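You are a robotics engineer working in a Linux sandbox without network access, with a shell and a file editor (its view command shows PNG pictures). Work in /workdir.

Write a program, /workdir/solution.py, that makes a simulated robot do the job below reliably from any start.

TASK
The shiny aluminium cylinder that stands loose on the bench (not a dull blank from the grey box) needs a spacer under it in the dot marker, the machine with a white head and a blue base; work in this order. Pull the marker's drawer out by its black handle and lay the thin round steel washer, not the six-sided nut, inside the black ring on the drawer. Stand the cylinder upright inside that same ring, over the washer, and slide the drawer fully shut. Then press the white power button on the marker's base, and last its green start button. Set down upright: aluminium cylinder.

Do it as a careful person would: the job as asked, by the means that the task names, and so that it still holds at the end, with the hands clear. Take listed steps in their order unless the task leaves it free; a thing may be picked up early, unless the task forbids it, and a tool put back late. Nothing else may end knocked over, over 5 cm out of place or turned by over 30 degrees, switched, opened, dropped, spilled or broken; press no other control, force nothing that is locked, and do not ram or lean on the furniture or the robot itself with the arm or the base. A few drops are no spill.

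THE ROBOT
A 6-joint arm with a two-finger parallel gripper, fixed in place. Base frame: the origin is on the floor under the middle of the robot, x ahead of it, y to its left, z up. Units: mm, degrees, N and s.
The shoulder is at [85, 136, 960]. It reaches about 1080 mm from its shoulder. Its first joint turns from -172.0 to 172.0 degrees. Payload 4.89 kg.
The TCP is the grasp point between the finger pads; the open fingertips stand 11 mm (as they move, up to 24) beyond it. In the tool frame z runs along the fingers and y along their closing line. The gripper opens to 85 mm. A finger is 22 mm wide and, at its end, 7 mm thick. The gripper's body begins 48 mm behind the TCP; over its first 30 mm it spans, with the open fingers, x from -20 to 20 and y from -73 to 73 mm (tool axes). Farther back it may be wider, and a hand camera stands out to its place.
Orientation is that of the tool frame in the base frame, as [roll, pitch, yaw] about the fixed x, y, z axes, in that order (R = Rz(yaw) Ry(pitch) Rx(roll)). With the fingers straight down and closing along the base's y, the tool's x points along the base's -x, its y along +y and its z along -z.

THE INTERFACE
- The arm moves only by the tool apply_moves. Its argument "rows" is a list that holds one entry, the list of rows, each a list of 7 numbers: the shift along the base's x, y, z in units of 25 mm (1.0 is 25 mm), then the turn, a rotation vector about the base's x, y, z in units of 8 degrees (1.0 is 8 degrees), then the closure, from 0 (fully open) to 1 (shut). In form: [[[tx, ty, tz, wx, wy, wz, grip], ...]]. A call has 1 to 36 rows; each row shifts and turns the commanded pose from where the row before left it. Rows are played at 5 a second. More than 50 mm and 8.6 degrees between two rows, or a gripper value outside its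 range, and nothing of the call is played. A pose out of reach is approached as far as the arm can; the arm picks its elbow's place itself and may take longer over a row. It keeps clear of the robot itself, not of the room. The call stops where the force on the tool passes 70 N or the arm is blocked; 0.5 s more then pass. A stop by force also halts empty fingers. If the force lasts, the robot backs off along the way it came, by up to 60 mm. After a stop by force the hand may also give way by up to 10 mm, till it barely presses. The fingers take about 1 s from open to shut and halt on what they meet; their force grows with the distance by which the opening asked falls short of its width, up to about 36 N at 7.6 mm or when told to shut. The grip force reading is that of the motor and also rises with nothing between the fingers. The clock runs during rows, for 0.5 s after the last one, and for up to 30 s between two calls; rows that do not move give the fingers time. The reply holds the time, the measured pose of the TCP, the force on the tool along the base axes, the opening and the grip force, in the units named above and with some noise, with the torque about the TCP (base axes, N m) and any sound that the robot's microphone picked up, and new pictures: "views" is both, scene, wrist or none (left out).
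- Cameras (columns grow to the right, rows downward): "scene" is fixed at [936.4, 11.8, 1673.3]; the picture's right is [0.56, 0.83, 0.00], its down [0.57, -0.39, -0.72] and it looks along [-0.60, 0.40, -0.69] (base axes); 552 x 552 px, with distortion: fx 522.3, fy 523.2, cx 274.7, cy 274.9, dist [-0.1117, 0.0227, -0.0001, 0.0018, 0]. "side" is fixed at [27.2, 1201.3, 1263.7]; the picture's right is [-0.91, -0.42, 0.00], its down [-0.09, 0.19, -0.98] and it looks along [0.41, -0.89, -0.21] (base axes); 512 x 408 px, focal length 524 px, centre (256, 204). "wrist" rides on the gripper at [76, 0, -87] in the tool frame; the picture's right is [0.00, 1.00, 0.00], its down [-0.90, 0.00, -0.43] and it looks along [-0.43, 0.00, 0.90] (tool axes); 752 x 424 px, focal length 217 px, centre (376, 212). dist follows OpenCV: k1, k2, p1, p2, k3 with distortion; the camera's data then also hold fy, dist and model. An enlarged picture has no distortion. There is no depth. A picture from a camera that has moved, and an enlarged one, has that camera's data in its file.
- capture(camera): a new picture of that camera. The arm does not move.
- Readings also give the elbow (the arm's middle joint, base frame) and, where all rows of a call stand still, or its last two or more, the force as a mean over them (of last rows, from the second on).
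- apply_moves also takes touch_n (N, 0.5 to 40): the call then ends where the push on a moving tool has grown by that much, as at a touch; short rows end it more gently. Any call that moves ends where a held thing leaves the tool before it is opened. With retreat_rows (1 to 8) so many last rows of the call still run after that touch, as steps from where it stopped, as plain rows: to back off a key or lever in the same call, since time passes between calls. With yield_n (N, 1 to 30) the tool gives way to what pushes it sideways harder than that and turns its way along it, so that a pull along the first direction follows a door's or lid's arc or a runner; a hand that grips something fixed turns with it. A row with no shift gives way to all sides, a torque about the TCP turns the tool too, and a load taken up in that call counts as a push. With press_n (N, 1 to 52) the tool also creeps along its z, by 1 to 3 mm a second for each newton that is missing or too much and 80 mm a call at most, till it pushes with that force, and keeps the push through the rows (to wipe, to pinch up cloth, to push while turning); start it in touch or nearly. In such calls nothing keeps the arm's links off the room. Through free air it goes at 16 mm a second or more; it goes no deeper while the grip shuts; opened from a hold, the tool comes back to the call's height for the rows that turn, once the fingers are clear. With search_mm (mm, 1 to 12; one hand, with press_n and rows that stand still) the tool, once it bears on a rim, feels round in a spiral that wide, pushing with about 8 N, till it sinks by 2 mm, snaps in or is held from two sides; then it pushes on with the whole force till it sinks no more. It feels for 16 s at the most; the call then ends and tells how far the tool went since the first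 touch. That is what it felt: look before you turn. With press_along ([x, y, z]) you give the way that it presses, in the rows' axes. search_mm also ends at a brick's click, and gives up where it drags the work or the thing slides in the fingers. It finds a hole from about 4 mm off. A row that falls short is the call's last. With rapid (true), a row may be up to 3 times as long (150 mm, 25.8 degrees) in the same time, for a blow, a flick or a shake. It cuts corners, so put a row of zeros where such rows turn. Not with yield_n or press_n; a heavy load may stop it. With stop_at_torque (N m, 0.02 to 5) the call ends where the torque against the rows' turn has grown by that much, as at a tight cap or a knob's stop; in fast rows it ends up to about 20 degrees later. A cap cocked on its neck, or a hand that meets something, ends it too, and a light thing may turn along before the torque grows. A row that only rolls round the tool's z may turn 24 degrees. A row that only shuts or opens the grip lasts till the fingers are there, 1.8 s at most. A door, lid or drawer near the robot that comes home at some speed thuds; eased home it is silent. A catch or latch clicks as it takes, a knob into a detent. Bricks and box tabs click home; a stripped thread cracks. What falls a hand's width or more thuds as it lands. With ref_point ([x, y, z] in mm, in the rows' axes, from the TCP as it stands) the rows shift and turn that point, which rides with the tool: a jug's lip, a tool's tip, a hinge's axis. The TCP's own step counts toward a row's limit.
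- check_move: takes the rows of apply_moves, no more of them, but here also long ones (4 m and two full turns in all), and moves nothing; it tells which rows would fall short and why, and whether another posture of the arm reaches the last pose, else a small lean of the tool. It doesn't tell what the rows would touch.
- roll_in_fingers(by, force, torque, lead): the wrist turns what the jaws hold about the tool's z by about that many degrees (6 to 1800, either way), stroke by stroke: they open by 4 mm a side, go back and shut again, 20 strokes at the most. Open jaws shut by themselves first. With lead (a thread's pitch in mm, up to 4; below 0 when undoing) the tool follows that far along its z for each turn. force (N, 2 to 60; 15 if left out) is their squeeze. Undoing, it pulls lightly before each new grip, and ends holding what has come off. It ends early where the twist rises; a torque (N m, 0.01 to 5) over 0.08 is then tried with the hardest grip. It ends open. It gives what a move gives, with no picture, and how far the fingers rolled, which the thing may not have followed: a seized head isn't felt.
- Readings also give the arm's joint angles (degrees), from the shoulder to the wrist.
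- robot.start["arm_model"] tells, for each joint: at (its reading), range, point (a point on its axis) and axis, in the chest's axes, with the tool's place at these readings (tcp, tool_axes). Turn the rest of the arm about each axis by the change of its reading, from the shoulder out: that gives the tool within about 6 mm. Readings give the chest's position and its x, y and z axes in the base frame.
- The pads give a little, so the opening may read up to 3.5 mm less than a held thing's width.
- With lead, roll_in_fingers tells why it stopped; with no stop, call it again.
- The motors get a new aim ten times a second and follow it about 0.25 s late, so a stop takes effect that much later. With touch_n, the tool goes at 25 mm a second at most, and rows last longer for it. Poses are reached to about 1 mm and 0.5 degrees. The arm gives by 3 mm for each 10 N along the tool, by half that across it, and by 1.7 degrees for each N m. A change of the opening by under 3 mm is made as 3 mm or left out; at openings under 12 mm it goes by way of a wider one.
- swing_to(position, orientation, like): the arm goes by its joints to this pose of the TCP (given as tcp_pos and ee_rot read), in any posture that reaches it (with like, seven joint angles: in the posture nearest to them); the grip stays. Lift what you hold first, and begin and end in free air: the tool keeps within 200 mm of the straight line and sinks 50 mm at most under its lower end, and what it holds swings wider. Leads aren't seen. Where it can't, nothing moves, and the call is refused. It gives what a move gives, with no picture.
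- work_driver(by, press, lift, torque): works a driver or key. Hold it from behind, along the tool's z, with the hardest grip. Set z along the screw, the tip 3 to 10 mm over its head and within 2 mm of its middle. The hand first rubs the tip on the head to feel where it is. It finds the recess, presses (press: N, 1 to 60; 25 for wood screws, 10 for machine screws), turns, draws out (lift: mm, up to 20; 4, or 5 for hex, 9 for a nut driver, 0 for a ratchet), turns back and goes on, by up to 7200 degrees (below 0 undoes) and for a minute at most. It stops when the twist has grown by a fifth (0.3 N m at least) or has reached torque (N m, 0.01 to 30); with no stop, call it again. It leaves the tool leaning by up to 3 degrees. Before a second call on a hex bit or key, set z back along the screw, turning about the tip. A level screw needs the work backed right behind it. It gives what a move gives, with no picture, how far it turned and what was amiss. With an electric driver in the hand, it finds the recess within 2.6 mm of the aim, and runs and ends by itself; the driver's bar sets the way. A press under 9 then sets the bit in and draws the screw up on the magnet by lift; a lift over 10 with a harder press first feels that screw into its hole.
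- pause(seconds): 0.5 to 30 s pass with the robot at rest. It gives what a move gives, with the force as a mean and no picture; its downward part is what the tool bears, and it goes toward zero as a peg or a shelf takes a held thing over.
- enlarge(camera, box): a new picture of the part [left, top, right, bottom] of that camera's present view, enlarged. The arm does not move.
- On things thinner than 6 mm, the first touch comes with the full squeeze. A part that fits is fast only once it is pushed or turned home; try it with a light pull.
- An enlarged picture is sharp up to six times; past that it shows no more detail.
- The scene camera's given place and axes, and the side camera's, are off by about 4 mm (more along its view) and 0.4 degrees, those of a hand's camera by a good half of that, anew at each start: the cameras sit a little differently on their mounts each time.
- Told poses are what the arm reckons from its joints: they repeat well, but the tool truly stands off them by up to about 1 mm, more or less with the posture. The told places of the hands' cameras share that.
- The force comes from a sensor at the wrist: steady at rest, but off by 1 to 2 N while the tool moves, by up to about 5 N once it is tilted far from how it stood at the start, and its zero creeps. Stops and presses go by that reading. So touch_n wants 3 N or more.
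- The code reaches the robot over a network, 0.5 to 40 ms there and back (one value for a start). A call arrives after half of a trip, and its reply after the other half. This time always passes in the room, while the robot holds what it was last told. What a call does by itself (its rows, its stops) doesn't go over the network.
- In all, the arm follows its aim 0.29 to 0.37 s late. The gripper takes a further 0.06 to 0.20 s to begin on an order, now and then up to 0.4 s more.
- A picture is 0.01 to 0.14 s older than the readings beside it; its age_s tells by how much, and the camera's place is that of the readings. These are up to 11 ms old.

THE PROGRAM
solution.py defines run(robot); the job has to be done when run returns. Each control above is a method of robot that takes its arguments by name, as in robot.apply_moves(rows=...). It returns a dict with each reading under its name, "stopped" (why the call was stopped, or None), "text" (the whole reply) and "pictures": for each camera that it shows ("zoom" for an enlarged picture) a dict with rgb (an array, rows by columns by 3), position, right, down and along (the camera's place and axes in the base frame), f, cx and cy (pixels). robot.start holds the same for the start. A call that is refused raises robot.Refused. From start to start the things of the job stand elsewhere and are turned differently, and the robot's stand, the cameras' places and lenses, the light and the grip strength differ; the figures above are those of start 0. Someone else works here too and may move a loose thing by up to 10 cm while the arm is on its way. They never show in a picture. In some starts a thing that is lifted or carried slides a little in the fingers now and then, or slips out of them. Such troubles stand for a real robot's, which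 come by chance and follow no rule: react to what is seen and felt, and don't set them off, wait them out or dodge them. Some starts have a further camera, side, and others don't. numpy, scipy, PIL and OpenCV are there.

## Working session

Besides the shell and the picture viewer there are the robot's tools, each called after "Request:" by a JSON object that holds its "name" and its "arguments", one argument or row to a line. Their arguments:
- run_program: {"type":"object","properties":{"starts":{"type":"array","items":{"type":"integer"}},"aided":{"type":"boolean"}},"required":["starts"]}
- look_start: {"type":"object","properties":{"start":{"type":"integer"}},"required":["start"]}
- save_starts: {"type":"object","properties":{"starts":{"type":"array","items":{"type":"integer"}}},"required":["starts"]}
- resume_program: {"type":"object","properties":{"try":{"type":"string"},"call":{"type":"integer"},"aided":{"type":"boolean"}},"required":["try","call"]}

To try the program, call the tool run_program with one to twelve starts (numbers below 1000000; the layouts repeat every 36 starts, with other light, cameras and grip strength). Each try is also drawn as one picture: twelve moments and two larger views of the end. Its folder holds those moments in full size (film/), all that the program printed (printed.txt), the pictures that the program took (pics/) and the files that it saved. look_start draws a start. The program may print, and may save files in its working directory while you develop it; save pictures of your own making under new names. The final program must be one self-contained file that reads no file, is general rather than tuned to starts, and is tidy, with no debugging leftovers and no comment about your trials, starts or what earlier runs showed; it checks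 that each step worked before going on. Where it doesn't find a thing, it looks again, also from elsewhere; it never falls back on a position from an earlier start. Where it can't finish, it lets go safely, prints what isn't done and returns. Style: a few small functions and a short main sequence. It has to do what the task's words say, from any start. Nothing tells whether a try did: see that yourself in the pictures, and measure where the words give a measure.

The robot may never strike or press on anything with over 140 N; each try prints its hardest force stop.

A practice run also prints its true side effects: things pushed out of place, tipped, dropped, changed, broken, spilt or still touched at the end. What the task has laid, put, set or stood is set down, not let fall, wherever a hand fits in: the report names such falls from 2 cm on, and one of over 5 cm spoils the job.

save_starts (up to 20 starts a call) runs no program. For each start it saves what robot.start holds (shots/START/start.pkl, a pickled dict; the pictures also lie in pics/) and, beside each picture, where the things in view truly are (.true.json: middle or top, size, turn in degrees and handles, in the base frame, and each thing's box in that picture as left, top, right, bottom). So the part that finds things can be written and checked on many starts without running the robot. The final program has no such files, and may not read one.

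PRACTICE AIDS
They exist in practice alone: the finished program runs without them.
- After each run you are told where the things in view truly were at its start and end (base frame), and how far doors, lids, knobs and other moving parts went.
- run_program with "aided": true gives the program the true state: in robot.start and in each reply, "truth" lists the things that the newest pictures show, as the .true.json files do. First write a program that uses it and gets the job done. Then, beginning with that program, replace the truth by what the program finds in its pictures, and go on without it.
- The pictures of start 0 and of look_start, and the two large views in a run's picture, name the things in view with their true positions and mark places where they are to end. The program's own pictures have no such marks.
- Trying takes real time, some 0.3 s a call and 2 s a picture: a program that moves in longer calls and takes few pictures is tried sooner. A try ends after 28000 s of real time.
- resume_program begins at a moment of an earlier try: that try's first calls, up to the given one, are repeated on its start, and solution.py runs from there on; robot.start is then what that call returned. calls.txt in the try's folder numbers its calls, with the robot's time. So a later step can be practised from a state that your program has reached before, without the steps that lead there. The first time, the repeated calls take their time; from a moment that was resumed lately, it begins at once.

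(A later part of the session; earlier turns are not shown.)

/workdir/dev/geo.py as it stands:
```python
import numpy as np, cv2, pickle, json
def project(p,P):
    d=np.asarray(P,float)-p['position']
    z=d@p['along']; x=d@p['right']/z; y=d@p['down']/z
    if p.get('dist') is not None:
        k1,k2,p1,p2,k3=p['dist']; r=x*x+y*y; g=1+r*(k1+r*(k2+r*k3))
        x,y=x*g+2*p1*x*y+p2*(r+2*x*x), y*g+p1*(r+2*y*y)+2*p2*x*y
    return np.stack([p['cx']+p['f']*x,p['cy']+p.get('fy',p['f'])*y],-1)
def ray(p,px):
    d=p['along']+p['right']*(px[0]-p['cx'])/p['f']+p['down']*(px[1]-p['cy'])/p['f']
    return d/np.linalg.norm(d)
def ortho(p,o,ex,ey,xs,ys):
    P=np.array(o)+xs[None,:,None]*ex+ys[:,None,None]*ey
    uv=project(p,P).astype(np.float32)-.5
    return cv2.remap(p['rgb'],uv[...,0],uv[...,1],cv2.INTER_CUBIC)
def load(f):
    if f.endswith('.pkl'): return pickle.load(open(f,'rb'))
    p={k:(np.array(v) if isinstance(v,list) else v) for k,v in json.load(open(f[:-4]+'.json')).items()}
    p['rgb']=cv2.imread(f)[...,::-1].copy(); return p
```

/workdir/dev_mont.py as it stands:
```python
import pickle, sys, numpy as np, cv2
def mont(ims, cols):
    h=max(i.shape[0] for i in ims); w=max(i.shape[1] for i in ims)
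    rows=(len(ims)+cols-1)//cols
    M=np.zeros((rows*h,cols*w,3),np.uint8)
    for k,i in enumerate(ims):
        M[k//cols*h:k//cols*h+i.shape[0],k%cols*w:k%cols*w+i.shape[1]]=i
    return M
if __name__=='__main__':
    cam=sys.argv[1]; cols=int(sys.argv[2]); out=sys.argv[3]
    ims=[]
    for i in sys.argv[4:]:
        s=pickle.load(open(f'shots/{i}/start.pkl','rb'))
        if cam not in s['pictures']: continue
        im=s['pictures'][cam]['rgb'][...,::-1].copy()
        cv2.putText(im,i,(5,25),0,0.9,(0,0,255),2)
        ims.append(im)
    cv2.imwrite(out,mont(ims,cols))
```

View /workdir/view/a.png

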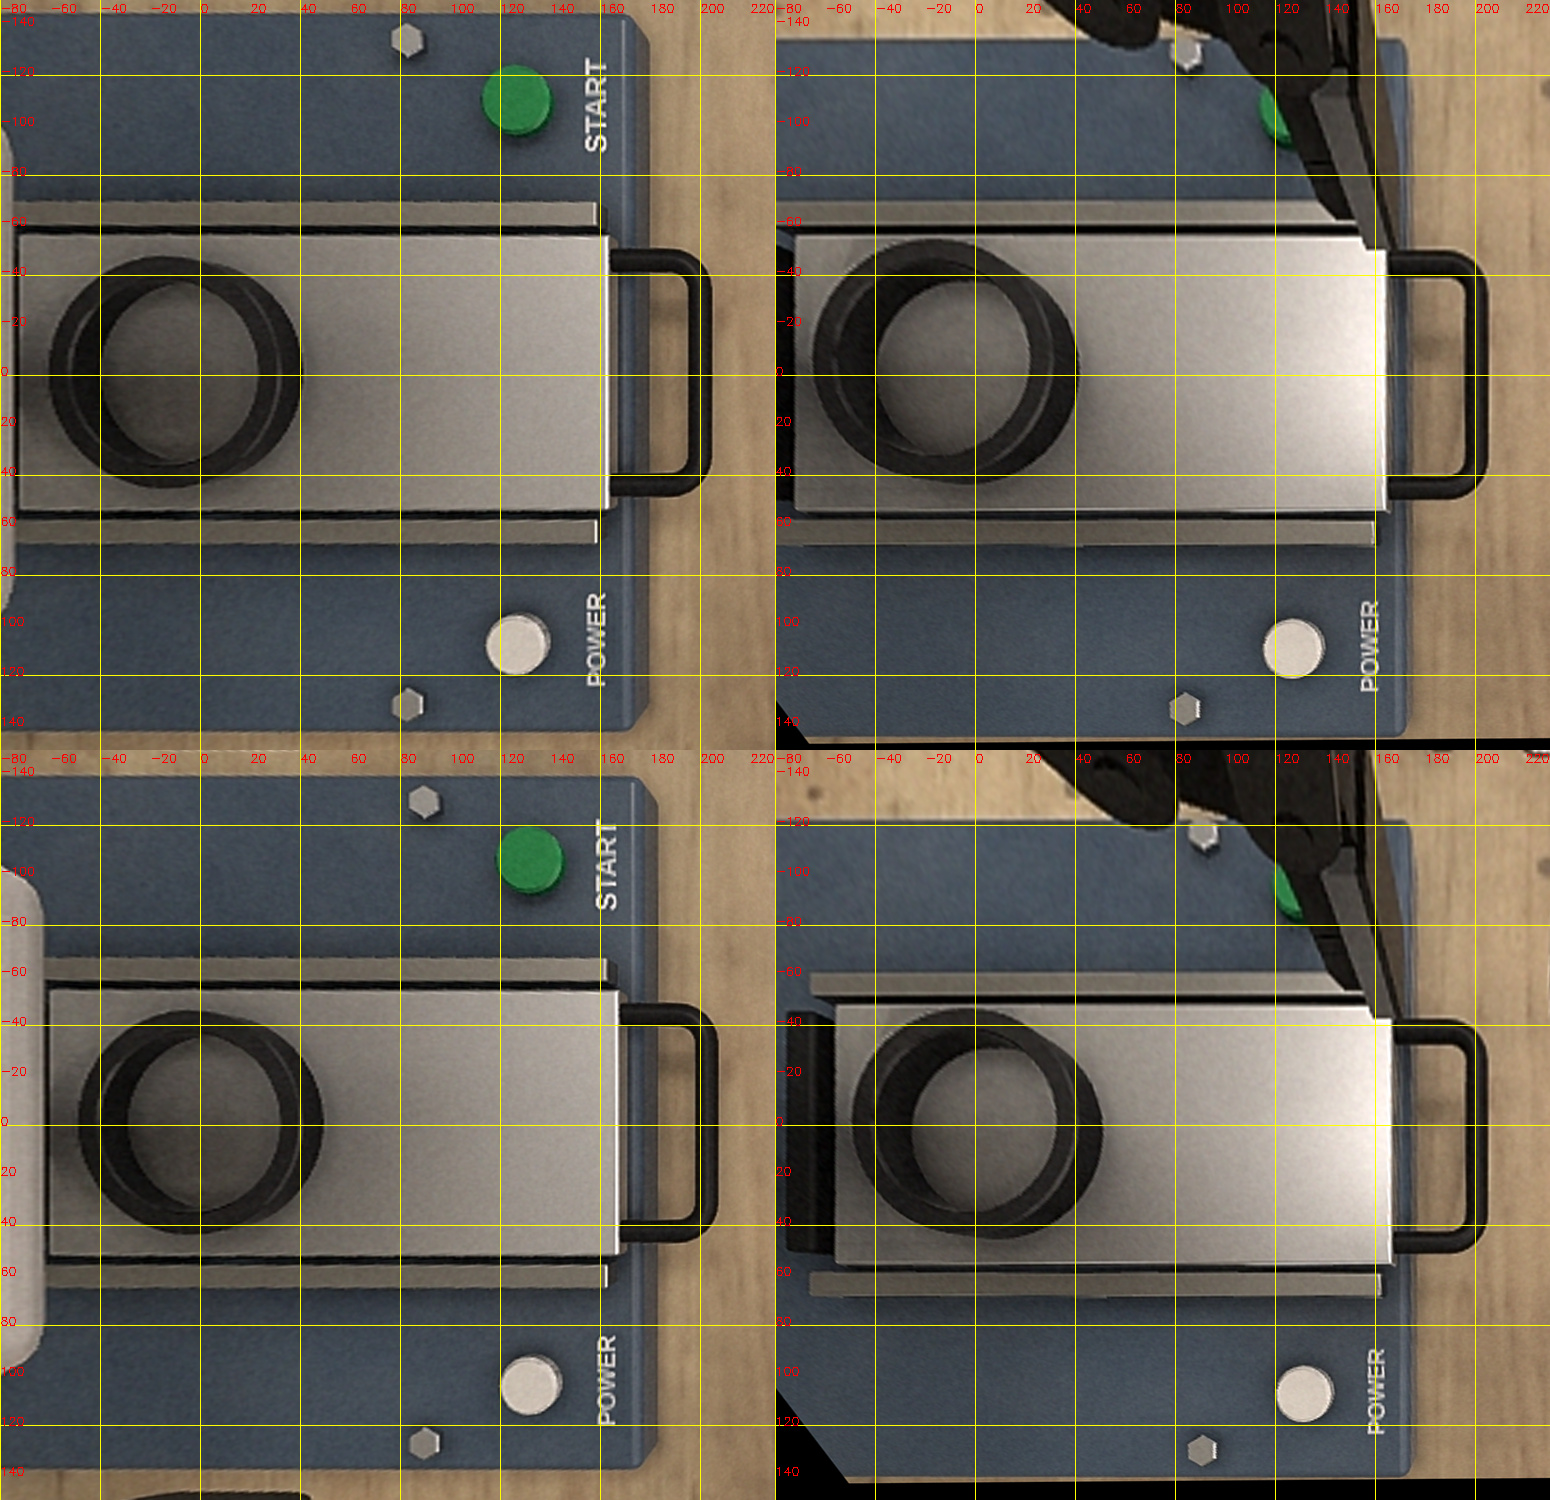

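```bash
cd /workdir; cat > dev/base.py <<'E'
import numpy as np, cv2, pickle
from scipy.spatial.transform import Rotation as Rot
Z=np.array([0,0,1.])
def down(h): return Rot.from_euler('z',h,degrees=True)*Rot.from_euler('y',180,degrees=True)
class Arm:
    def __init__(s,robot):
        s.r=robot; s.last=robot.start; s.grip=0.; s.n=0; s.aim=s.pos; s.R=s.rot
    @property
    def pos(s): return np.array(s.last['tcp_pos'])
    @property
    def rot(s): return Rot.from_euler('xyz',s.last['ee_rot'],degrees=True)
    def log(s,tag):
        l=s.last
        print(tag,'t',l['t'],l['tcp_pos'],l['ee_rot'],'F',l['force'],'op',l['opening'],l['grip_force'],(l['stopped'] or '')[:90],{k:v for k,v in l.items() if k not in('t','tcp_pos','ee_rot','force','torque','opening','grip_force','stopped','text','pictures','truth','elbow','chest position','chest axes','joint angles') and not k.startswith('joints al') and not k.startswith('stopped')})
    def rows(s,rows,tag='',**k):
        s.last=s.r.apply_moves(rows=[[list(map(float,r)) for r in rows]],**k); s.log(tag); return s.last
    def go(s,p,R=None,grip=None,step=35,still=1,tag='',**k):
        if grip is not None: s.grip=grip
        R=s.R if R is None else R
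        d=np.array(p)-s.aim; w=(R*s.R.inv()).as_rotvec(degrees=True)
        n=int(max(1,np.ceil(np.linalg.norm(d)/step),np.ceil(np.linalg.norm(w)/8)))
        s.rows([[*(d/n/25),*(w/n/8),s.grip]]*n+[[0]*6+[s.grip]]*still,tag+' ->'+str(np.round(p,1)),**k)
        s.aim=s.pos if s.last['stopped'] else np.array(p,float); s.R=R
    def up(s,d,**k): s.go(s.aim+d*Z,**k)
    def jaw(s,g,n=3,**k):
        s.grip=g; return s.rows([[0]*6+[g]]*n,'jaw %.2f'%g,**k)
    def snap(s,name,cam='wrist',box=None):
        r=s.r.capture(camera=cam) if box is None else s.r.enlarge(camera=cam,box=box)
        p=r['pictures'][cam if box is None else 'zoom']
        pickle.dump(dict(p,tcp=s.last['tcp_pos'],rot=s.last['ee_rot'],opening=s.last['opening'],truth=r.get('truth')),open(name+'.pkl','wb'))
        return r
E
cat dev/base.py > solution.py; cat >> solution.py <<'E'
def run(robot):
    a=Arm(robot)
    T={t['name']:t for t in robot.start['truth']}
    def upd(r): T.update({t['name']:t for t in r['truth']})
    nest=np.array(T['marker nest']['top']); u=np.array([-1,-1,0])/2**.5; v=np.array([-1,1,0])/2**.5
    M=lambda U,V,z: np.array([*(nest+U*u+V*v)[:2],z])
    at=lambda p,z: np.array([p[0],p[1],z])
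    a.go(M(200,0,1200),down(45),tag='over'); upd(a.snap('over'))
    a.go(M(200,0,1000),down(-45),grip=.65)
    a.go(M(200,0,952),step=15,touch_n=8,tag='handle'); a.jaw(1)
    for k in range(4): a.go(a.aim+u*38,step=10,tag='pull',still=0)
    a.go(a.aim+u*16,step=2,touch_n=8,tag='end'); a.jaw(.65); a.up(60)
    a.go(M(160,0,1030),down(45),grip=0); upd(a.snap('ring'))
    w=np.array(T['washer']['centre'])
    a.go(at(w,1030),down(45)); upd(a.snap('wash_hi')); w=np.array(T['washer']['centre'])
    a.go(at(w,960),grip=.58,still=3); upd(a.snap('wash_lo')); w=np.array(T['washer']['centre'])
    a.go(at(w,930)); a.up(-14,step=1.5,touch_n=4,still=0,tag='touch'); a.up(.8); a.jaw(1); a.snap('wash_grip')
    a.up(10,step=5); a.snap('wash_held'); a.up(60,step=20)
    a.go(M(160,0,a.aim[2]),step=25); a.snap('wash_over'); a.go(M(160,0,976),step=10); a.up(-14,step=1.5,touch_n=4,still=0,tag='touch'); a.jaw(.6); a.up(60,step=15)
    a.go(M(160,0,1030),grip=0,still=3); upd(a.snap('laid'))
    c=np.array(T['turned aluminium part']['centre'])
    a.go(at(c,1030)); upd(a.snap('cyl_hi')); c=np.array(T['turned aluminium part']['centre'])
    a.go(at(c,990)); a.snap('cyl_lo'); a.go(at(c,946),step=10,touch_n=6); a.jaw(1); a.snap('cyl_grip'); a.up(10,step=5,still=3); a.up(56,step=15)
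    a.go(M(160,0,a.aim[2]),step=20,still=3); a.snap('cyl_over'); a.snap('side1','scene'); a.up(-28,step=1.5,touch_n=9,still=0,tag='set'); a.jaw(0); a.up(60,step=15); upd(a.snap('stood'))
    a.go(M(360,0,1060),down(-45),grip=.65); a.go(M(360,0,990)); a.snap('handle2'); a.go(M(360,0,952),step=15,touch_n=8); a.jaw(1)
    for k in range(4): a.go(a.aim-u*38,step=10,tag='push',still=0)
    a.go(a.aim-u*16,step=2,touch_n=10,tag='end'); a.jaw(.65); a.up(60); upd(a.snap('shut'))
    for V,n in ((110,'power'),(-110,'start')):
        a.go(M(200,V,1020),down(45),grip=1); a.go(M(125,V,1000)); a.snap(n+'0'); a.go(M(125,V,968))
        for k in range(10):
            a.up(-1,still=2,tag=n)
            if a.last['force'][2]>14: break
        a.up(40); a.go(M(220,0,1100),grip=0); upd(a.snap(n+'1')); a.snap(n+'s','scene')
    for k in range(5):
        a.last=robot.pause(seconds=2); a.log('pause')
    a.snap('end')
E
```

```text
(no output)
```

Request:
{"name": "run_program", "arguments": {
  "starts": [0],
  "aided": true
}}

```text
start 0: the program ran to its end; ended at 149 s after 105 calls; force stops 0; side effects: none; picture: runs/003_start0/film.png
truly, at the start (base frame, mm): marker drawer middle [566.0, 594.0, 939.0], slid to 0.0 (shut 0.0, open 160.0); washer middle [593.0, 309.0, 901.0], turned 61.0 degrees; marker nest top [601.0, 629.0, 944.0], turned 45.0 degrees; turned aluminium part middle [243.0, 621.0, 934.0], turned 131.0 degrees; marker power button middle [435.0, 619.0, 935.0], slid to -0.0 (shut 0.0, open 4.0); marker start button middle [591.0, 463.0, 935.0], slid to -0.0 (shut 0.0, open 4.0); bench scale tare button middle [735.0, 148.0, 919.0], slid to -0.0 (shut 0.0, open 2.0)
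truly, at the end (base frame, mm): marker drawer middle [566.0, 594.0, 939.0], slid to 0.0 (shut 0.0, open 160.0); washer middle [601.0, 630.0, 945.0], turned 60.0 degrees; marker nest top [601.0, 629.0, 944.0], turned 45.0 degrees; turned aluminium part middle [601.0, 629.0, 981.0], turned 131.0 degrees; marker power button middle [435.0, 619.0, 935.0], slid to -0.0 (shut 0.0, open 4.0); marker start button middle [591.0, 463.0, 935.0], slid to -0.0 (shut 0.0, open 4.0); marking stylus middle [601.0, 629.0, 1052.0], slid to -0.0 (shut 0.0, open 24.0); nut middle [628.0, 345.0, 904.0], turned 45.0 degrees; bench scale middle [757.0, 247.0, 909.0], turned -45.0 degrees
truly, parts that move: marker drawer slides from 0 (shut) to 160 (open) mm: 0 at the start, 0 to 160 on the way, 0 at the end; marker power button slides from 0 (shut) to 4 (open) mm: -0 at the start, -0 to 3.8 on the way, -0 at the end; marker start button slides from 0 (shut) to 4 (open) mm: -0 at the start, -0 to 3.9 on the way, -0 at the end; bench scale tare button slides from 0 (shut) to 2 (open) mm: -0 at the start, -0 to -0 on the way, -0 at the end; marking stylus slides from 0 (shut) to 24 (open) mm: -0 at the start, -0 to 15.5 on the way, -0 at the end
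-0.2, -135.2] F [-0.4, 0.1, 1.0] op 0.0 25.3  {}
 ->[590.4 462.8 968. ] t 120.3 [590.4, 462.7, 968.0] [180.0, -0.2, -135.2] F [0.0, 0.1, 0.6] op 0.0 25.4  {}
start ->[590.4 462.8 967. ] t 121.6 [590.6, 462.8, 967.1] [180.0, -0.2, -135.2] F [0.0, 0.2, 1.2] op 0.0 25.9  {'mean force': [0.12, 0.22, 1.28]}
start ->[590.4 462.8 966. ] t 122.9 [590.8, 462.8, 966.1] [180.0, -0.2, -135.2] F [0.3, -0.5, 1.4] op 0.0 25.3  {'mean force': [0.16, -0.14, 1.2]}
start ->[590.4 462.8 965. ] t 124.2 [590.6, 462.9, 965.1] [180.0, -0.2, -135.2] F [-0.2, -0.3, 1.0] op 0.0 25.6  {'mean force': [-0.29, -0.3, 1.15]}
start ->[590.4 462.8 964. ] t 125.5 [590.6, 462.7, 964.0] [180.0, -0.2, -135.2] F [-0.4, 0.1, 0.6] op 0.0 25.6  {'mean force': [-0.29, 0.02, 0.73]}
start ->[590.4 462.8 963. ] t 126.8 [590.6, 462.8, 963.0] [180.0, -0.2, -135.2] F [-0.3, 0.1, 0.5] op 0.0 25.3  {'mean force': [-0.44, 0.05, 0.59]}
start ->[590.4 462.8 962. ] t 128.1 [590.6, 462.6, 962.2] [180.0, -0.2, -135.2] F [-0.9, 0.4, 1.3] op 0.0 26.1  {'mean force': [-0.91, 0.63, 1.13]}
start ->[590.4 462.8 961. ] t 129.4 [590.4, 462.7, 961.4] [180.0, -0.2, -135.2] F [-0.3, 0.4, 2.0] op 0.0 25.5  {'mean force': [-0.54, 0.43, 1.9]}
start ->[590.4 462.8 960. ] t 130.6 [590.5, 462.9, 960.4] [180.0, -0.2, -135.2] F [-0.8, 0.5, 2.7] op 0.0 25.9  {'mean force': [-0.78, 0.5, 2.59]}
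start ->[590.4 462.8 959. ] t 131.9 [590.5, 462.7, 959.8] [180.0, -0.2, -135.2] F [-0.6, 0.7, 2.9] op 0.0 26.6  {'mean force': [-0.78, 0.53, 2.96], 'heard': 'click'}
start ->[590.4 462.8 958. ] t 133.2 [590.5, 462.7, 958.6] [180.0, -0.2, -135.2] F [0.3, -0.2, 3.2] op 0.0 25.6  {'mean force': [0.11, -0.2, 3.14]}
 ->[590.4 462.8 998. ] t 134.5 [590.6, 462.8, 998.0] [180.0, -0.2, -135.2] F [-0.2, -0.5, 0.4] op 0.0 25.4  {}
 ->[ 445.4  473.4 1100. ] t 136.6 [445.1, 473.6, 1099.9] [-179.9, 0.2, -135.2] F [0.3, 0.5, 0.4] op 85.3 0.1  {}
pause t 139.2 [445.3, 473.4, 1100.1] [-179.9, 0.1, -135.2] F [0.4, 0.4, 0.3] op 85.3 0.1  {'mean force': [0.22, 0.32, 0.28]}
pause t 141.7 [445.3, 473.4, 1100.1] [-179.9, 0.1, -135.2] F [0.0, 0.3, 0.2] op 85.3 0.0  {'mean force': [0.19, 0.28, 0.29]}
pause t 144.3 [445.3, 473.4, 1100.1] [-179.9, 0.1, -135.2] F [0.2, 0.4, 0.4] op 85.3 0.1  {'mean force': [0.19, 0.3, 0.27]}
pause t 146.8 [445.3, 473.4, 1100.1] [-179.9, 0.1, -135.2] F [-0.1, 0.5, 0.4] op 85.3 0.1  {'mean force': [0.17, 0.35, 0.23]}
pause t 149.3 [445.3, 473.4, 1100.1] [-179.9, 0.1, -135.2] F [0.1, 0.3, 0.2] op 85.3 0.1  {'mean force': [0.16, 0.34, 0.24]}
```

```bash
cd /workdir; cut -c1-230 runs/003_start0/printed.txt | head -68 | sed -e 's/stopped in row/SIR/; s/the force on the tool changed by as much as was asked; the commanded pos.*{/{/'; cat > dev/mp.py <<'E'
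import sys, cv2, numpy as np, pickle
sys.path.insert(0,'/workdir')
from dev_mont import mont
out=sys.argv[1]; cols=int(sys.argv[2]); sc=float(sys.argv[3]); d=sys.argv[4]
ims=[]
for f in sys.argv[5:]:
    im=pickle.load(open(f'{d}/{f}.pkl','rb'))['rgb'][...,::-1].copy()
    if sc!=1: im=cv2.resize(im,None,fx=sc,fy=sc,interpolation=cv2.INTER_AREA if sc<1 else cv2.INTER_CUBIC)
    cv2.putText(im,f,(3,14),0,0.5,(0,0,255),1)
    ims.append(im)
cv2.imwrite(out,mont(ims,cols))
E
python3 dev/mp.py view/a.png 3 0.8 runs/003_start0 ring wash_hi wash_lo wash_held wash_over laid cyl_hi cyl_lo cyl_grip cyl_over stood handle2 shut power1 start1
```

```text
over ->[ 459.6  487.6 1200. ] t 3.5 [458.7, 487.8, 1199.6] [179.9, -0.3, -135.0] F [0.4, -0.1, 1.3] op 85.3 0.1  {}
 ->[ 459.6  487.6 1000. ] t 6.8 [459.1, 487.5, 999.7] [-180.0, 0.2, 135.0] F [-0.3, 0.7, 0.6] op 29.5 0.1  {}
handle ->[459.6 487.6 952. ] t 9.7 [459.2, 487.5, 952.3] [180.0, 0.2, 135.1] F [0.2, 0.5, 1.0] op 29.5 0.0  {}
jaw 1.00 t 11.3 [459.7, 488.2, 952.4] [179.9, 0.2, 134.5] F [1.2, 2.7, 0.4] op 10.1 35.7  {'mean force': [1.16, 2.13, 0.53]}
pull ->[432.7 460.7 952. ] t 12.8 [432.7, 461.0, 952.2] [179.8, 0.2, 134.5] F [0.4, 2.6, 3.0] op 10.1 36.1  {}
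pull ->[405.8 433.8 952. ] t 14.3 [405.8, 434.3, 952.3] [179.8, 0.2, 134.5] F [0.8, 2.6, 4.5] op 10.1 36.1  {}
pull ->[379. 407. 952.] t 15.8 [378.6, 407.2, 952.2] [179.8, 0.2, 134.5] F [0.1, 2.6, 4.1] op 10.1 35.6  {}
pull ->[352.1 380.1 952. ] t 17.3 [352.0, 380.4, 952.4] [179.9, 0.2, 134.5] F [0.5, 2.3, 4.9] op 10.1 36.0  {}
end ->[340.8 368.8 952. ] t 19.2 [346.9, 375.6, 952.4] [179.7, 0.2, 134.3] F [1.5, 1.5, 1.5] op 10.1 35.4 SIR 7: {}
jaw 0.65 t 20.9 [347.1, 375.6, 951.3] [-179.8, -0.2, 134.8] F [-0.7, 0.6, 0.8] op 30.2 0.0  {'mean force': [-0.5, 0.63, 0.83]}
 ->[ 346.9  375.6 1012.4] t 22.2 [346.5, 375.0, 1012.0] [180.0, -0.1, 134.8] F [-0.6, 0.7, 0.3] op 30.2 0.0  {}
 ->[ 487.9  515.9 1030. ] t 25.4 [486.9, 515.7, 1030.0] [-179.9, -0.2, -135.2] F [-1.1, -0.1, -0.1] op 85.3 0.2  {}
 ->[ 593.  309. 1030.] t 27.8 [592.5, 308.3, 1029.7] [-180.0, -0.2, -135.3] F [-0.5, 0.9, 0.4] op 85.3 0.0  {}
 ->[593. 309. 960.] t 29.5 [592.6, 308.3, 959.2] [-179.9, -0.2, -135.3] F [0.4, 0.6, 0.5] op 36.0 0.0  {'mean force': [0.49, 0.65, 0.0]}
 ->[593. 309. 930.] t 30.6 [592.6, 308.4, 930.3] [-179.9, -0.2, -135.3] F [-1.1, 0.7, 0.0] op 36.0 0.1  {}
touch ->[593. 309. 916.] t 32.8 [592.6, 308.3, 922.5] [-180.0, -0.2, -135.3] F [-0.4, 0.7, 1.3] op 36.0 0.0 SIR 8: {}
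 ->[592.6 308.3 923.3] t 33.9 [592.7, 308.3, 923.5] [-179.9, -0.2, -135.3] F [0.1, 0.7, 0.8] op 36.0 0.1  {}
jaw 1.00 t 35.8 [592.7, 308.3, 923.5] [-179.9, -0.2, -135.3] F [0.1, 0.8, 1.3] op 23.0 35.7  {'mean force': [0.18, 0.64, 1.25]}
 ->[592.6 308.3 933.3] t 37.1 [592.3, 308.2, 933.6] [-179.9, -0.2, -135.3] F [-0.2, 0.2, 0.7] op 23.0 35.8  {}
 ->[592.6 308.3 993.3] t 38.6 [592.2, 308.3, 993.4] [-179.9, -0.2, -135.3] F [-0.1, 0.6, -0.1] op 23.0 35.7  {}
 ->[487.9 515.9 993.3] t 41.5 [487.0, 516.3, 992.9] [-179.9, -0.2, -135.3] F [-0.6, 0.2, 0.9] op 23.0 35.6  {}
 ->[487.9 515.9 976. ] t 42.9 [487.1, 516.2, 976.4] [-179.9, -0.2, -135.3] F [-0.3, -0.1, 1.3] op 23.0 35.7  {}
touch ->[487.9 515.9 962. ] t 45.3 [487.5, 516.5, 967.5] [-179.9, -0.2, -135.3] F [-1.2, -0.1, 1.3] op 23.0 35.5 SIR 9: {}
jaw 0.60 t 47.0 [487.5, 516.5, 967.5] [-179.9, -0.2, -135.3] F [-1.3, -0.4, 1.2] op 34.6 0.1  {'mean force': [-1.15, -0.17, 1.26]}
 ->[ 487.5  516.5 1027.5] t 48.7 [487.4, 516.4, 1027.6] [-179.9, -0.2, -135.3] F [0.0, 0.6, 0.1] op 34.6 0.1  {}
 ->[ 487.9  515.9 1030. ] t 50.2 [487.2, 516.5, 1030.2] [-179.9, -0.2, -135.3] F [0.5, 0.4, 0.0] op 85.3 0.1  {'mean force': [0.6, 0.52, 0.28]}
 ->[ 243.  621. 1030.] t 52.7 [242.9, 620.4, 1030.4] [-179.9, -0.2, -135.3] F [0.0, 0.8, -0.1] op 85.3 0.1  {}
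 ->[243. 621. 990.] t 54.0 [243.1, 620.5, 990.3] [-179.9, -0.2, -135.3] F [-0.2, 0.7, 0.3] op 85.3 0.2  {}
 ->[243. 621. 946.] t 56.7 [243.2, 621.0, 946.0] [-179.9, -0.2, -135.3] F [-0.3, 0.3, 1.2] op 85.3 0.2  {}
jaw 1.00 t 58.6 [243.4, 620.8, 946.3] [-179.8, -0.2, -135.1] F [-0.7, 0.9, 0.4] op 64.8 35.1  {'mean force': [-0.45, 0.37, 0.7]}
 ->[243. 621. 956.] t 60.3 [243.3, 620.8, 955.8] [-179.8, -0.2, -135.2] F [-0.4, 0.5, -5.8] op 64.8 35.3  {'mean force': [-0.29, 0.23, -5.4]}
 ->[ 243.  621. 1012.] t 62.0 [243.4, 621.0, 1012.0] [-179.8, -0.3, -135.2] F [0.0, 0.1, -5.7] op 64.8 35.5  {}
 ->[ 487.9  515.9 1012. ] t 66.1 [487.9, 515.8, 1012.2] [-179.8, -0.2, -135.3] F [-0.5, 0.5, -5.1] op 64.8 35.1  {'mean force': [-0.32, 0.38, -5.02]}
set ->[487.9 515.9 984. ] t 70.3 [488.1, 515.6, 992.8] [-179.9, -0.2, -135.2] F [-0.5, 1.2, -4.5] op 64.8 35.2 SIR 18: the force on the tool changed by as much as was asked; the commanded po {}
jaw 0.00 t 72.0 [488.2, 515.5, 992.8] [-179.8, -0.3, -135.2] F [-0.5, 0.5, 0.8] op 85.3 0.0  {'mean force': [-0.51, 0.69, 0.14]}
 ->[ 488.1  515.6 1052.8] t 73.6 [488.3, 515.7, 1052.9] [-179.8, -0.2, -135.2] F [-0.5, 0.2, 0.2] op 85.3 0.1  {}
 ->[ 346.4  374.4 1060. ] t 77.0 [346.3, 373.9, 1059.8] [179.7, 0.1, 135.1] F [-0.9, -0.2, 0.5] op 29.5 0.0  {}
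 ->[346.4 374.4 990. ] t 78.3 [346.2, 373.3, 989.9] [179.8, 0.1, 135.1] F [-0.3, 0.7, 0.5] op 29.5 0.0  {}
 ->[346.4 374.4 952. ] t 80.7 [346.9, 374.0, 951.7] [179.8, 0.1, 135.1] F [0.3, 0.4, 0.1] op 29.5 0.1  {}
jaw 1.00 t 82.6 [347.5, 375.1, 951.7] [179.6, 0.2, 134.5] F [1.3, 2.8, 1.0] op 10.1 35.3  {'mean force': [1.18, 2.4, 0.6]}
push ->[373.3 401.3 952. ] t 84.1 [373.2, 400.3, 951.9] [179.9, 0.1, 134.5] F [0.1, -2.1, 0.9] op 10.1 36.3  {}
push ->[400.2 428.2 952. ] t 85.6 [400.3, 427.4, 951.6] [179.9, 0.1, 134.4] F [-1.0, -2.1, 1.4] op 10.1 35.5  {}
push ->[427.1 455.1 952. ] t 87.1 [426.9, 453.9, 951.5] [-180.0, 0.1, 134.4] F [0.7, -3.1, 1.3] op 10.1 36.1  {}
push ->[453.9 481.9 952. ] t 88.6 [453.4, 480.4, 951.6] [-180.0, 0.1, 134.4] F [-1.2, -2.2, 0.0] op 10.1 35.2  {}
end ->[465.2 493.2 952. ] t 90.8 [461.0, 488.0, 951.6] [-179.8, 0.1, 134.3] F [-0.9, -1.5, 0.7] op 9.7 35.5 SIR 8: {'heard': 'click'}
jaw 0.65 t 92.4 [461.1, 488.2, 951.9] [-179.8, 0.1, 134.8] F [-0.2, 0.2, 0.2] op 30.2 0.1  {'mean force': [-0.17, 0.2, 0.62]}
 ->[ 461.   488.  1011.6] t 93.7 [461.1, 488.4, 1011.8] [-179.9, 0.1, 134.8] F [-0.6, 0.4, 0.5] op 30.2 0.0  {}
 ->[ 381.8  565.4 1020. ] t 97.1 [381.5, 564.9, 1020.1] [180.0, -0.1, -135.2] F [-0.4, 0.3, 0.6] op 0.0 26.1  {}
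 ->[ 434.8  618.4 1000. ] t 98.5 [434.8, 619.0, 999.9] [180.0, -0.2, -135.3] F [-0.7, 0.1, 1.3] op 0.0 26.0  {}
 ->[434.8 618.4 968. ] t 99.7 [434.8, 618.8, 968.2] [180.0, -0.1, -135.3] F [-0.6, -0.3, 0.7] op 0.0 26.2  {}
power ->[434.8 618.4 967. ] t 101.0 [434.9, 618.7, 967.0] [180.0, -0.1, -135.3] F [-0.7, 0.1, 1.1] op 0.0 26.3  {'mean force': [-0.82, 0.04, 0.94]}
power ->[434.8 618.4 966. ] t 102.2 [434.6, 619.0, 966.3] [180.0, -0.1, -135.3] F [-1.3, 0.0, 1.1] op 0.0 26.6  {'mean force': [-1.21, -0.02, 1.11]}
power ->[434.8 618.4 965. ] t 103.5 [434.8, 618.8, 965.3] [180.0, -0.1, -135.3] F [-0.6, 0.1, 0.7] op 0.0 26.6  {'mean force': [-0.67, 0.33, 0.78]}
power ->[434.8 618.4 964. ] t 104.8 [434.6, 619.0, 964.2] [180.0, -0.1, -135.3] F [-0.8, 0.6, 0.4] op 0.0 26.2  {'mean force': [-0.38, 0.52, 0.51]}
power ->[434.8 618.4 963. ] t 106.1 [434.7, 618.8, 963.2] [180.0, -0.1, -135.3] F [0.2, 0.3, 0.5] op 0.0 26.1  {'mean force': [0.16, 0.18, 0.57]}
power ->[434.8 618.4 962. ] t 107.4 [434.8, 618.8, 962.5] [180.0, -0.1, -135.3] F [-0.4, 0.3, 1.2] op 0.0 26.1  {'mean force': [-0.49, 0.3, 1.09]}
power ->[434.8 618.4 961. ] t 108.7 [434.6, 618.6, 961.7] [180.0, -0.1, -135.3] F [0.4, 0.6, 1.2] op 0.0 26.2  {'mean force': [0.09, 0.48, 1.48]}
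power ->[434.8 618.4 960. ] t 110.0 [434.5, 618.6, 960.7] [180.0, -0.1, -135.3] F [0.6, 0.4, 2.4] op 0.0 25.8  {'mean force': [0.23, 0.57, 2.16]}
power ->[434.8 618.4 959. ] t 111.3 [434.7, 618.9, 959.7] [180.0, -0.1, -135.3] F [0.4, 0.4, 2.5] op 0.0 25.9  {'mean force': [0.23, 0.6, 2.57], 'heard': 'click'}
power ->[434.8 618.4 958. ] t 112.6 [434.7, 618.9, 958.6] [180.0, -0.1, -135.3] F [-0.1, 0.2, 3.3] op 0.0 26.1  {'mean force': [-0.16, 0.09, 3.22]}
 ->[434.8 618.4 998. ] t 113.8 [434.6, 618.6, 997.9] [180.0, -0.1, -135.3] F [0.3, 0.1, 0.8] op 0.0 26.2  {}
 ->[ 445.4  473.4 1100. ] t 115.9 [445.2, 473.3, 1100.2] [179.9, -0.3, -135.2] F [-0.2, 0.2, 0.9] op 85.3 0.1  {}
 ->[ 537.4  409.8 1020. ] t 117.7 [537.7, 409.7, 1019.6] [180.0, -0.2, -135.2] F [0.1, 0.5, 0.5] op 0.0 25.6  {}
 ->[ 590.4  462.8 1000. ] t 119.2 [590.3, 462.7, 999.5] [180.0, -0.2, -135.2] F [-0.4, 0.1, 1.0] op 0.0 25.3  {}
 ->[590.4 462.8 968. ] t 120.3 [590.4, 462.7, 968.0] [180.0, -0.2, -135.2] F [0.0, 0.1, 0.6] op 0.0 25.4  {}
start ->[590.4 462.8 967. ] t 121.6 [590.6, 462.8, 967.1] [180.0, -0.2, -135.2] F [0.0, 0.2, 1.2] op 0.0 25.9  {'mean force': [0.12, 0.22, 1.28]}
start ->[590.4 462.8 966. ] t 122.9 [590.8, 462.8, 966.1] [180.0, -0.2, -135.2] F [0.3, -0.5, 1.4] op 0.0 25.3  {'mean force': [0.16, -0.14, 1.2]}
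start ->[590.4 462.8 965. ] t 124.2 [590.6, 462.9, 965.1] [180.0, -0.2, -135.2] F [-0.2, -0.3, 1.0] op 0.0 25.6  {'mean force': [-0.29, -0.3, 1.15]}
```

View /workdir/view/a.png

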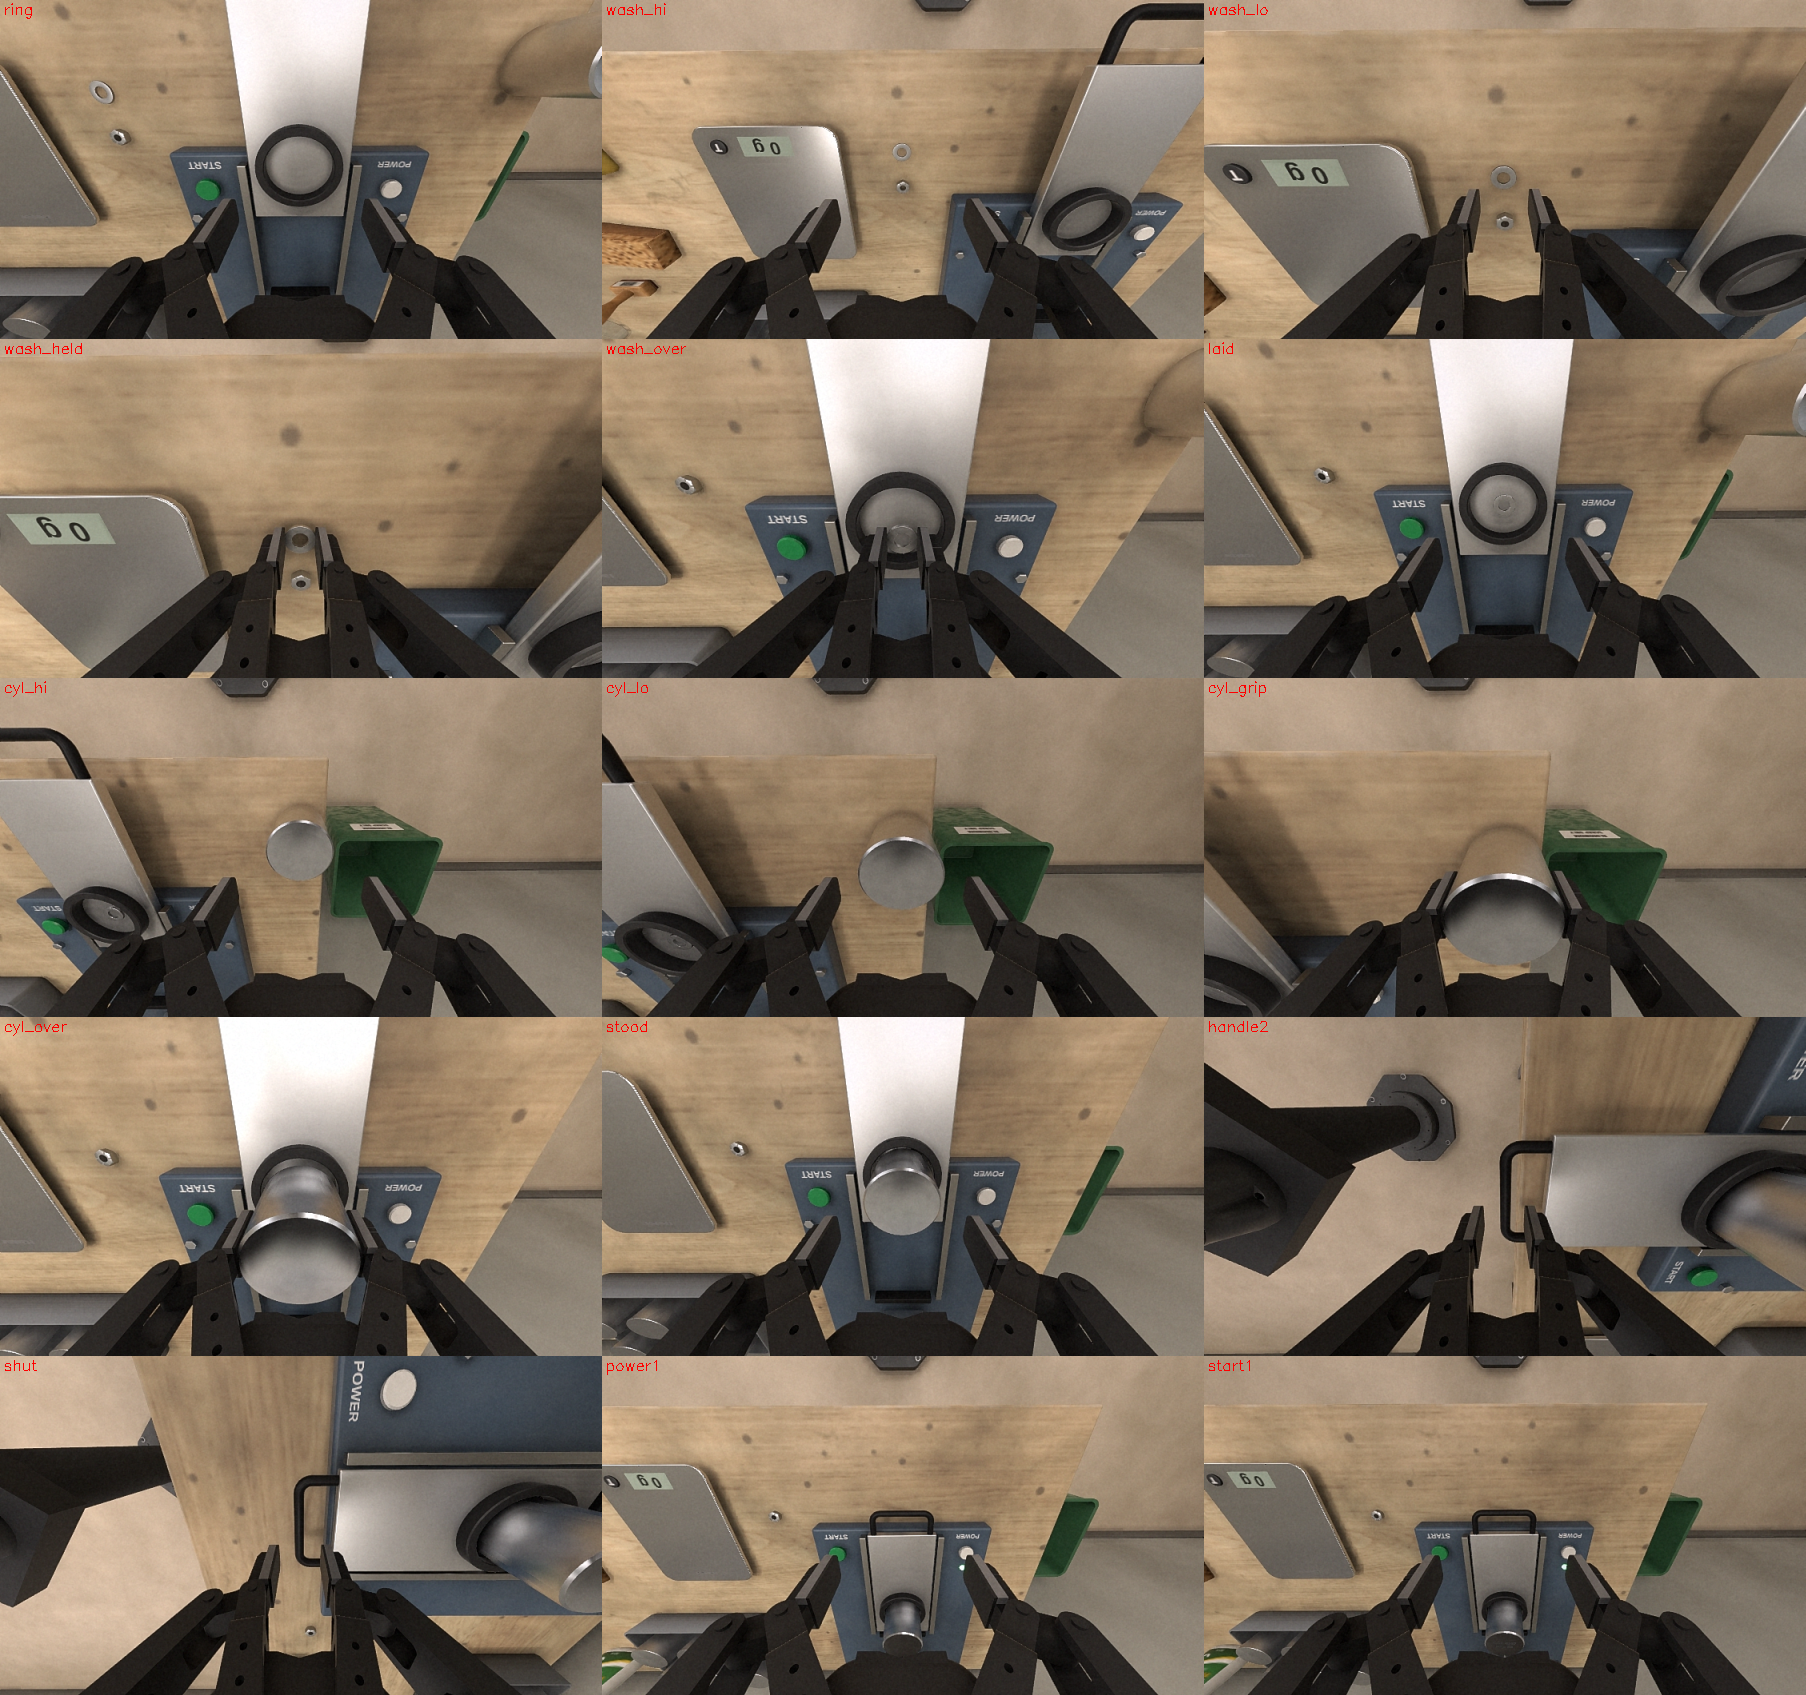

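```bash
cd /workdir; grep -h -o '"now": [-0-9.]*' shots/*/pics/000_scene.true.json | sort | uniq -c; cat dev/base.py > solution.py; cat >> solution.py <<'E'
def box(p,P,r):
    d=P-p['position']; z=d@p['along']; x=p['cx']+p['f']*(d@p['right'])/z; y=p['cy']+p['f']*(d@p['down'])/z; s=p['f']*r/z
    return [int(max(0,x-s*1.3)),int(max(0,y-s)),int(min(752,x+s*1.3)),int(min(424,y+s))]
def run(robot):
    a=Arm(robot)
    T={t['name']:t for t in robot.start['truth']}
    def upd(r): T.update({t['name']:t for t in r['truth']}); return r
    nest=np.array(T['marker nest']['top']); u=np.array([-1,-1,0])/2**.5; v=np.array([-1,1,0])/2**.5
    M=lambda U,V,z: np.array([*(nest+U*u+V*v)[:2],z])
    at=lambda p,z: np.array([p[0],p[1],z])
    print(robot.check_move(rows=[[[4,4,0,0,0,0,0],[30,30,0,0,0,0,0]]]))
    print(robot.check_move(rows=[[[1,1,0,0,0,0,0]]]))
    a.go(M(230,0,1200),down(45),step=45,still=2); upd(a.snap('over')); a.snap('overL',box=[0,30,376,242]); a.snap('overR',box=[376,30,752,242])
    a.go(M(150,0,1070),down(45),still=2); a.snap('cal0')
    a.go(M(180,-100,1070),down(-45),still=2); a.snap('cal1')
    a.go(M(180,100,1070),down(135),still=2); a.snap('cal2')
    a.go(M(230,-180,1090),down(45),still=2); upd(a.snap('right'))
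    w=np.array(T['washer']['centre'])
    a.go(at(w,1000),still=2); r=upd(a.snap('wash_hi')); a.snap('wash_hiz',box=box(r['pictures']['wrist'],w,60))
    w=np.array(T['washer']['centre'])
    a.go(at(w,1090),step=45); a.go(M(230,180,1090),step=45,still=2); upd(a.snap('left'))
    c=np.array(T['turned aluminium part']['centre'])
    a.go(at(c,1070)+u*70,still=2); upd(a.snap('cyl_hi')); c=np.array(T['turned aluminium part']['centre'])
    a.go(at(c,1010)+u*30,still=2); upd(a.snap('cyl_lo')); a.snap('scene','scene')
    if 'side' in robot.start['pictures']: a.snap('side','side')
E
python3 - <<'E'
import sys; sys.path.insert(0,'dev')
from geo import *
u=np.array([-1,-1,0])/2**.5; v=np.array([-1,1,0])/2**.5
ims=[]
for n in ('over','power1','start0'):
    p=load(f'runs/003_start0/{n}.pkl')
    im=ortho(p,[601,629,927],u,v,np.arange(60,180,.4),np.arange(50,160,.4))[...,::-1].copy()
    for U in range(60,180,20): cv2.putText(im,'|'+str(U),(int((U-60)/.4),12),0,.4,(0,0,255))
    for V in range(60,160,20): cv2.putText(im,'_'+str(V),(0,int((V-50)/.4)),0,.4,(0,0,255))
    ims.append(im)
top=np.hstack(ims)
b=np.hstack([cv2.resize(load(f'runs/003_start0/{n}.pkl')['rgb'][150:450,252:552,::-1],(450,450)) for n in ('powers','starts')])
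cv2.imwrite('view/a.png',np.vstack([top,b]))
E
```

```text
     42 "now": -0.0
     20 "now": 0.0
```

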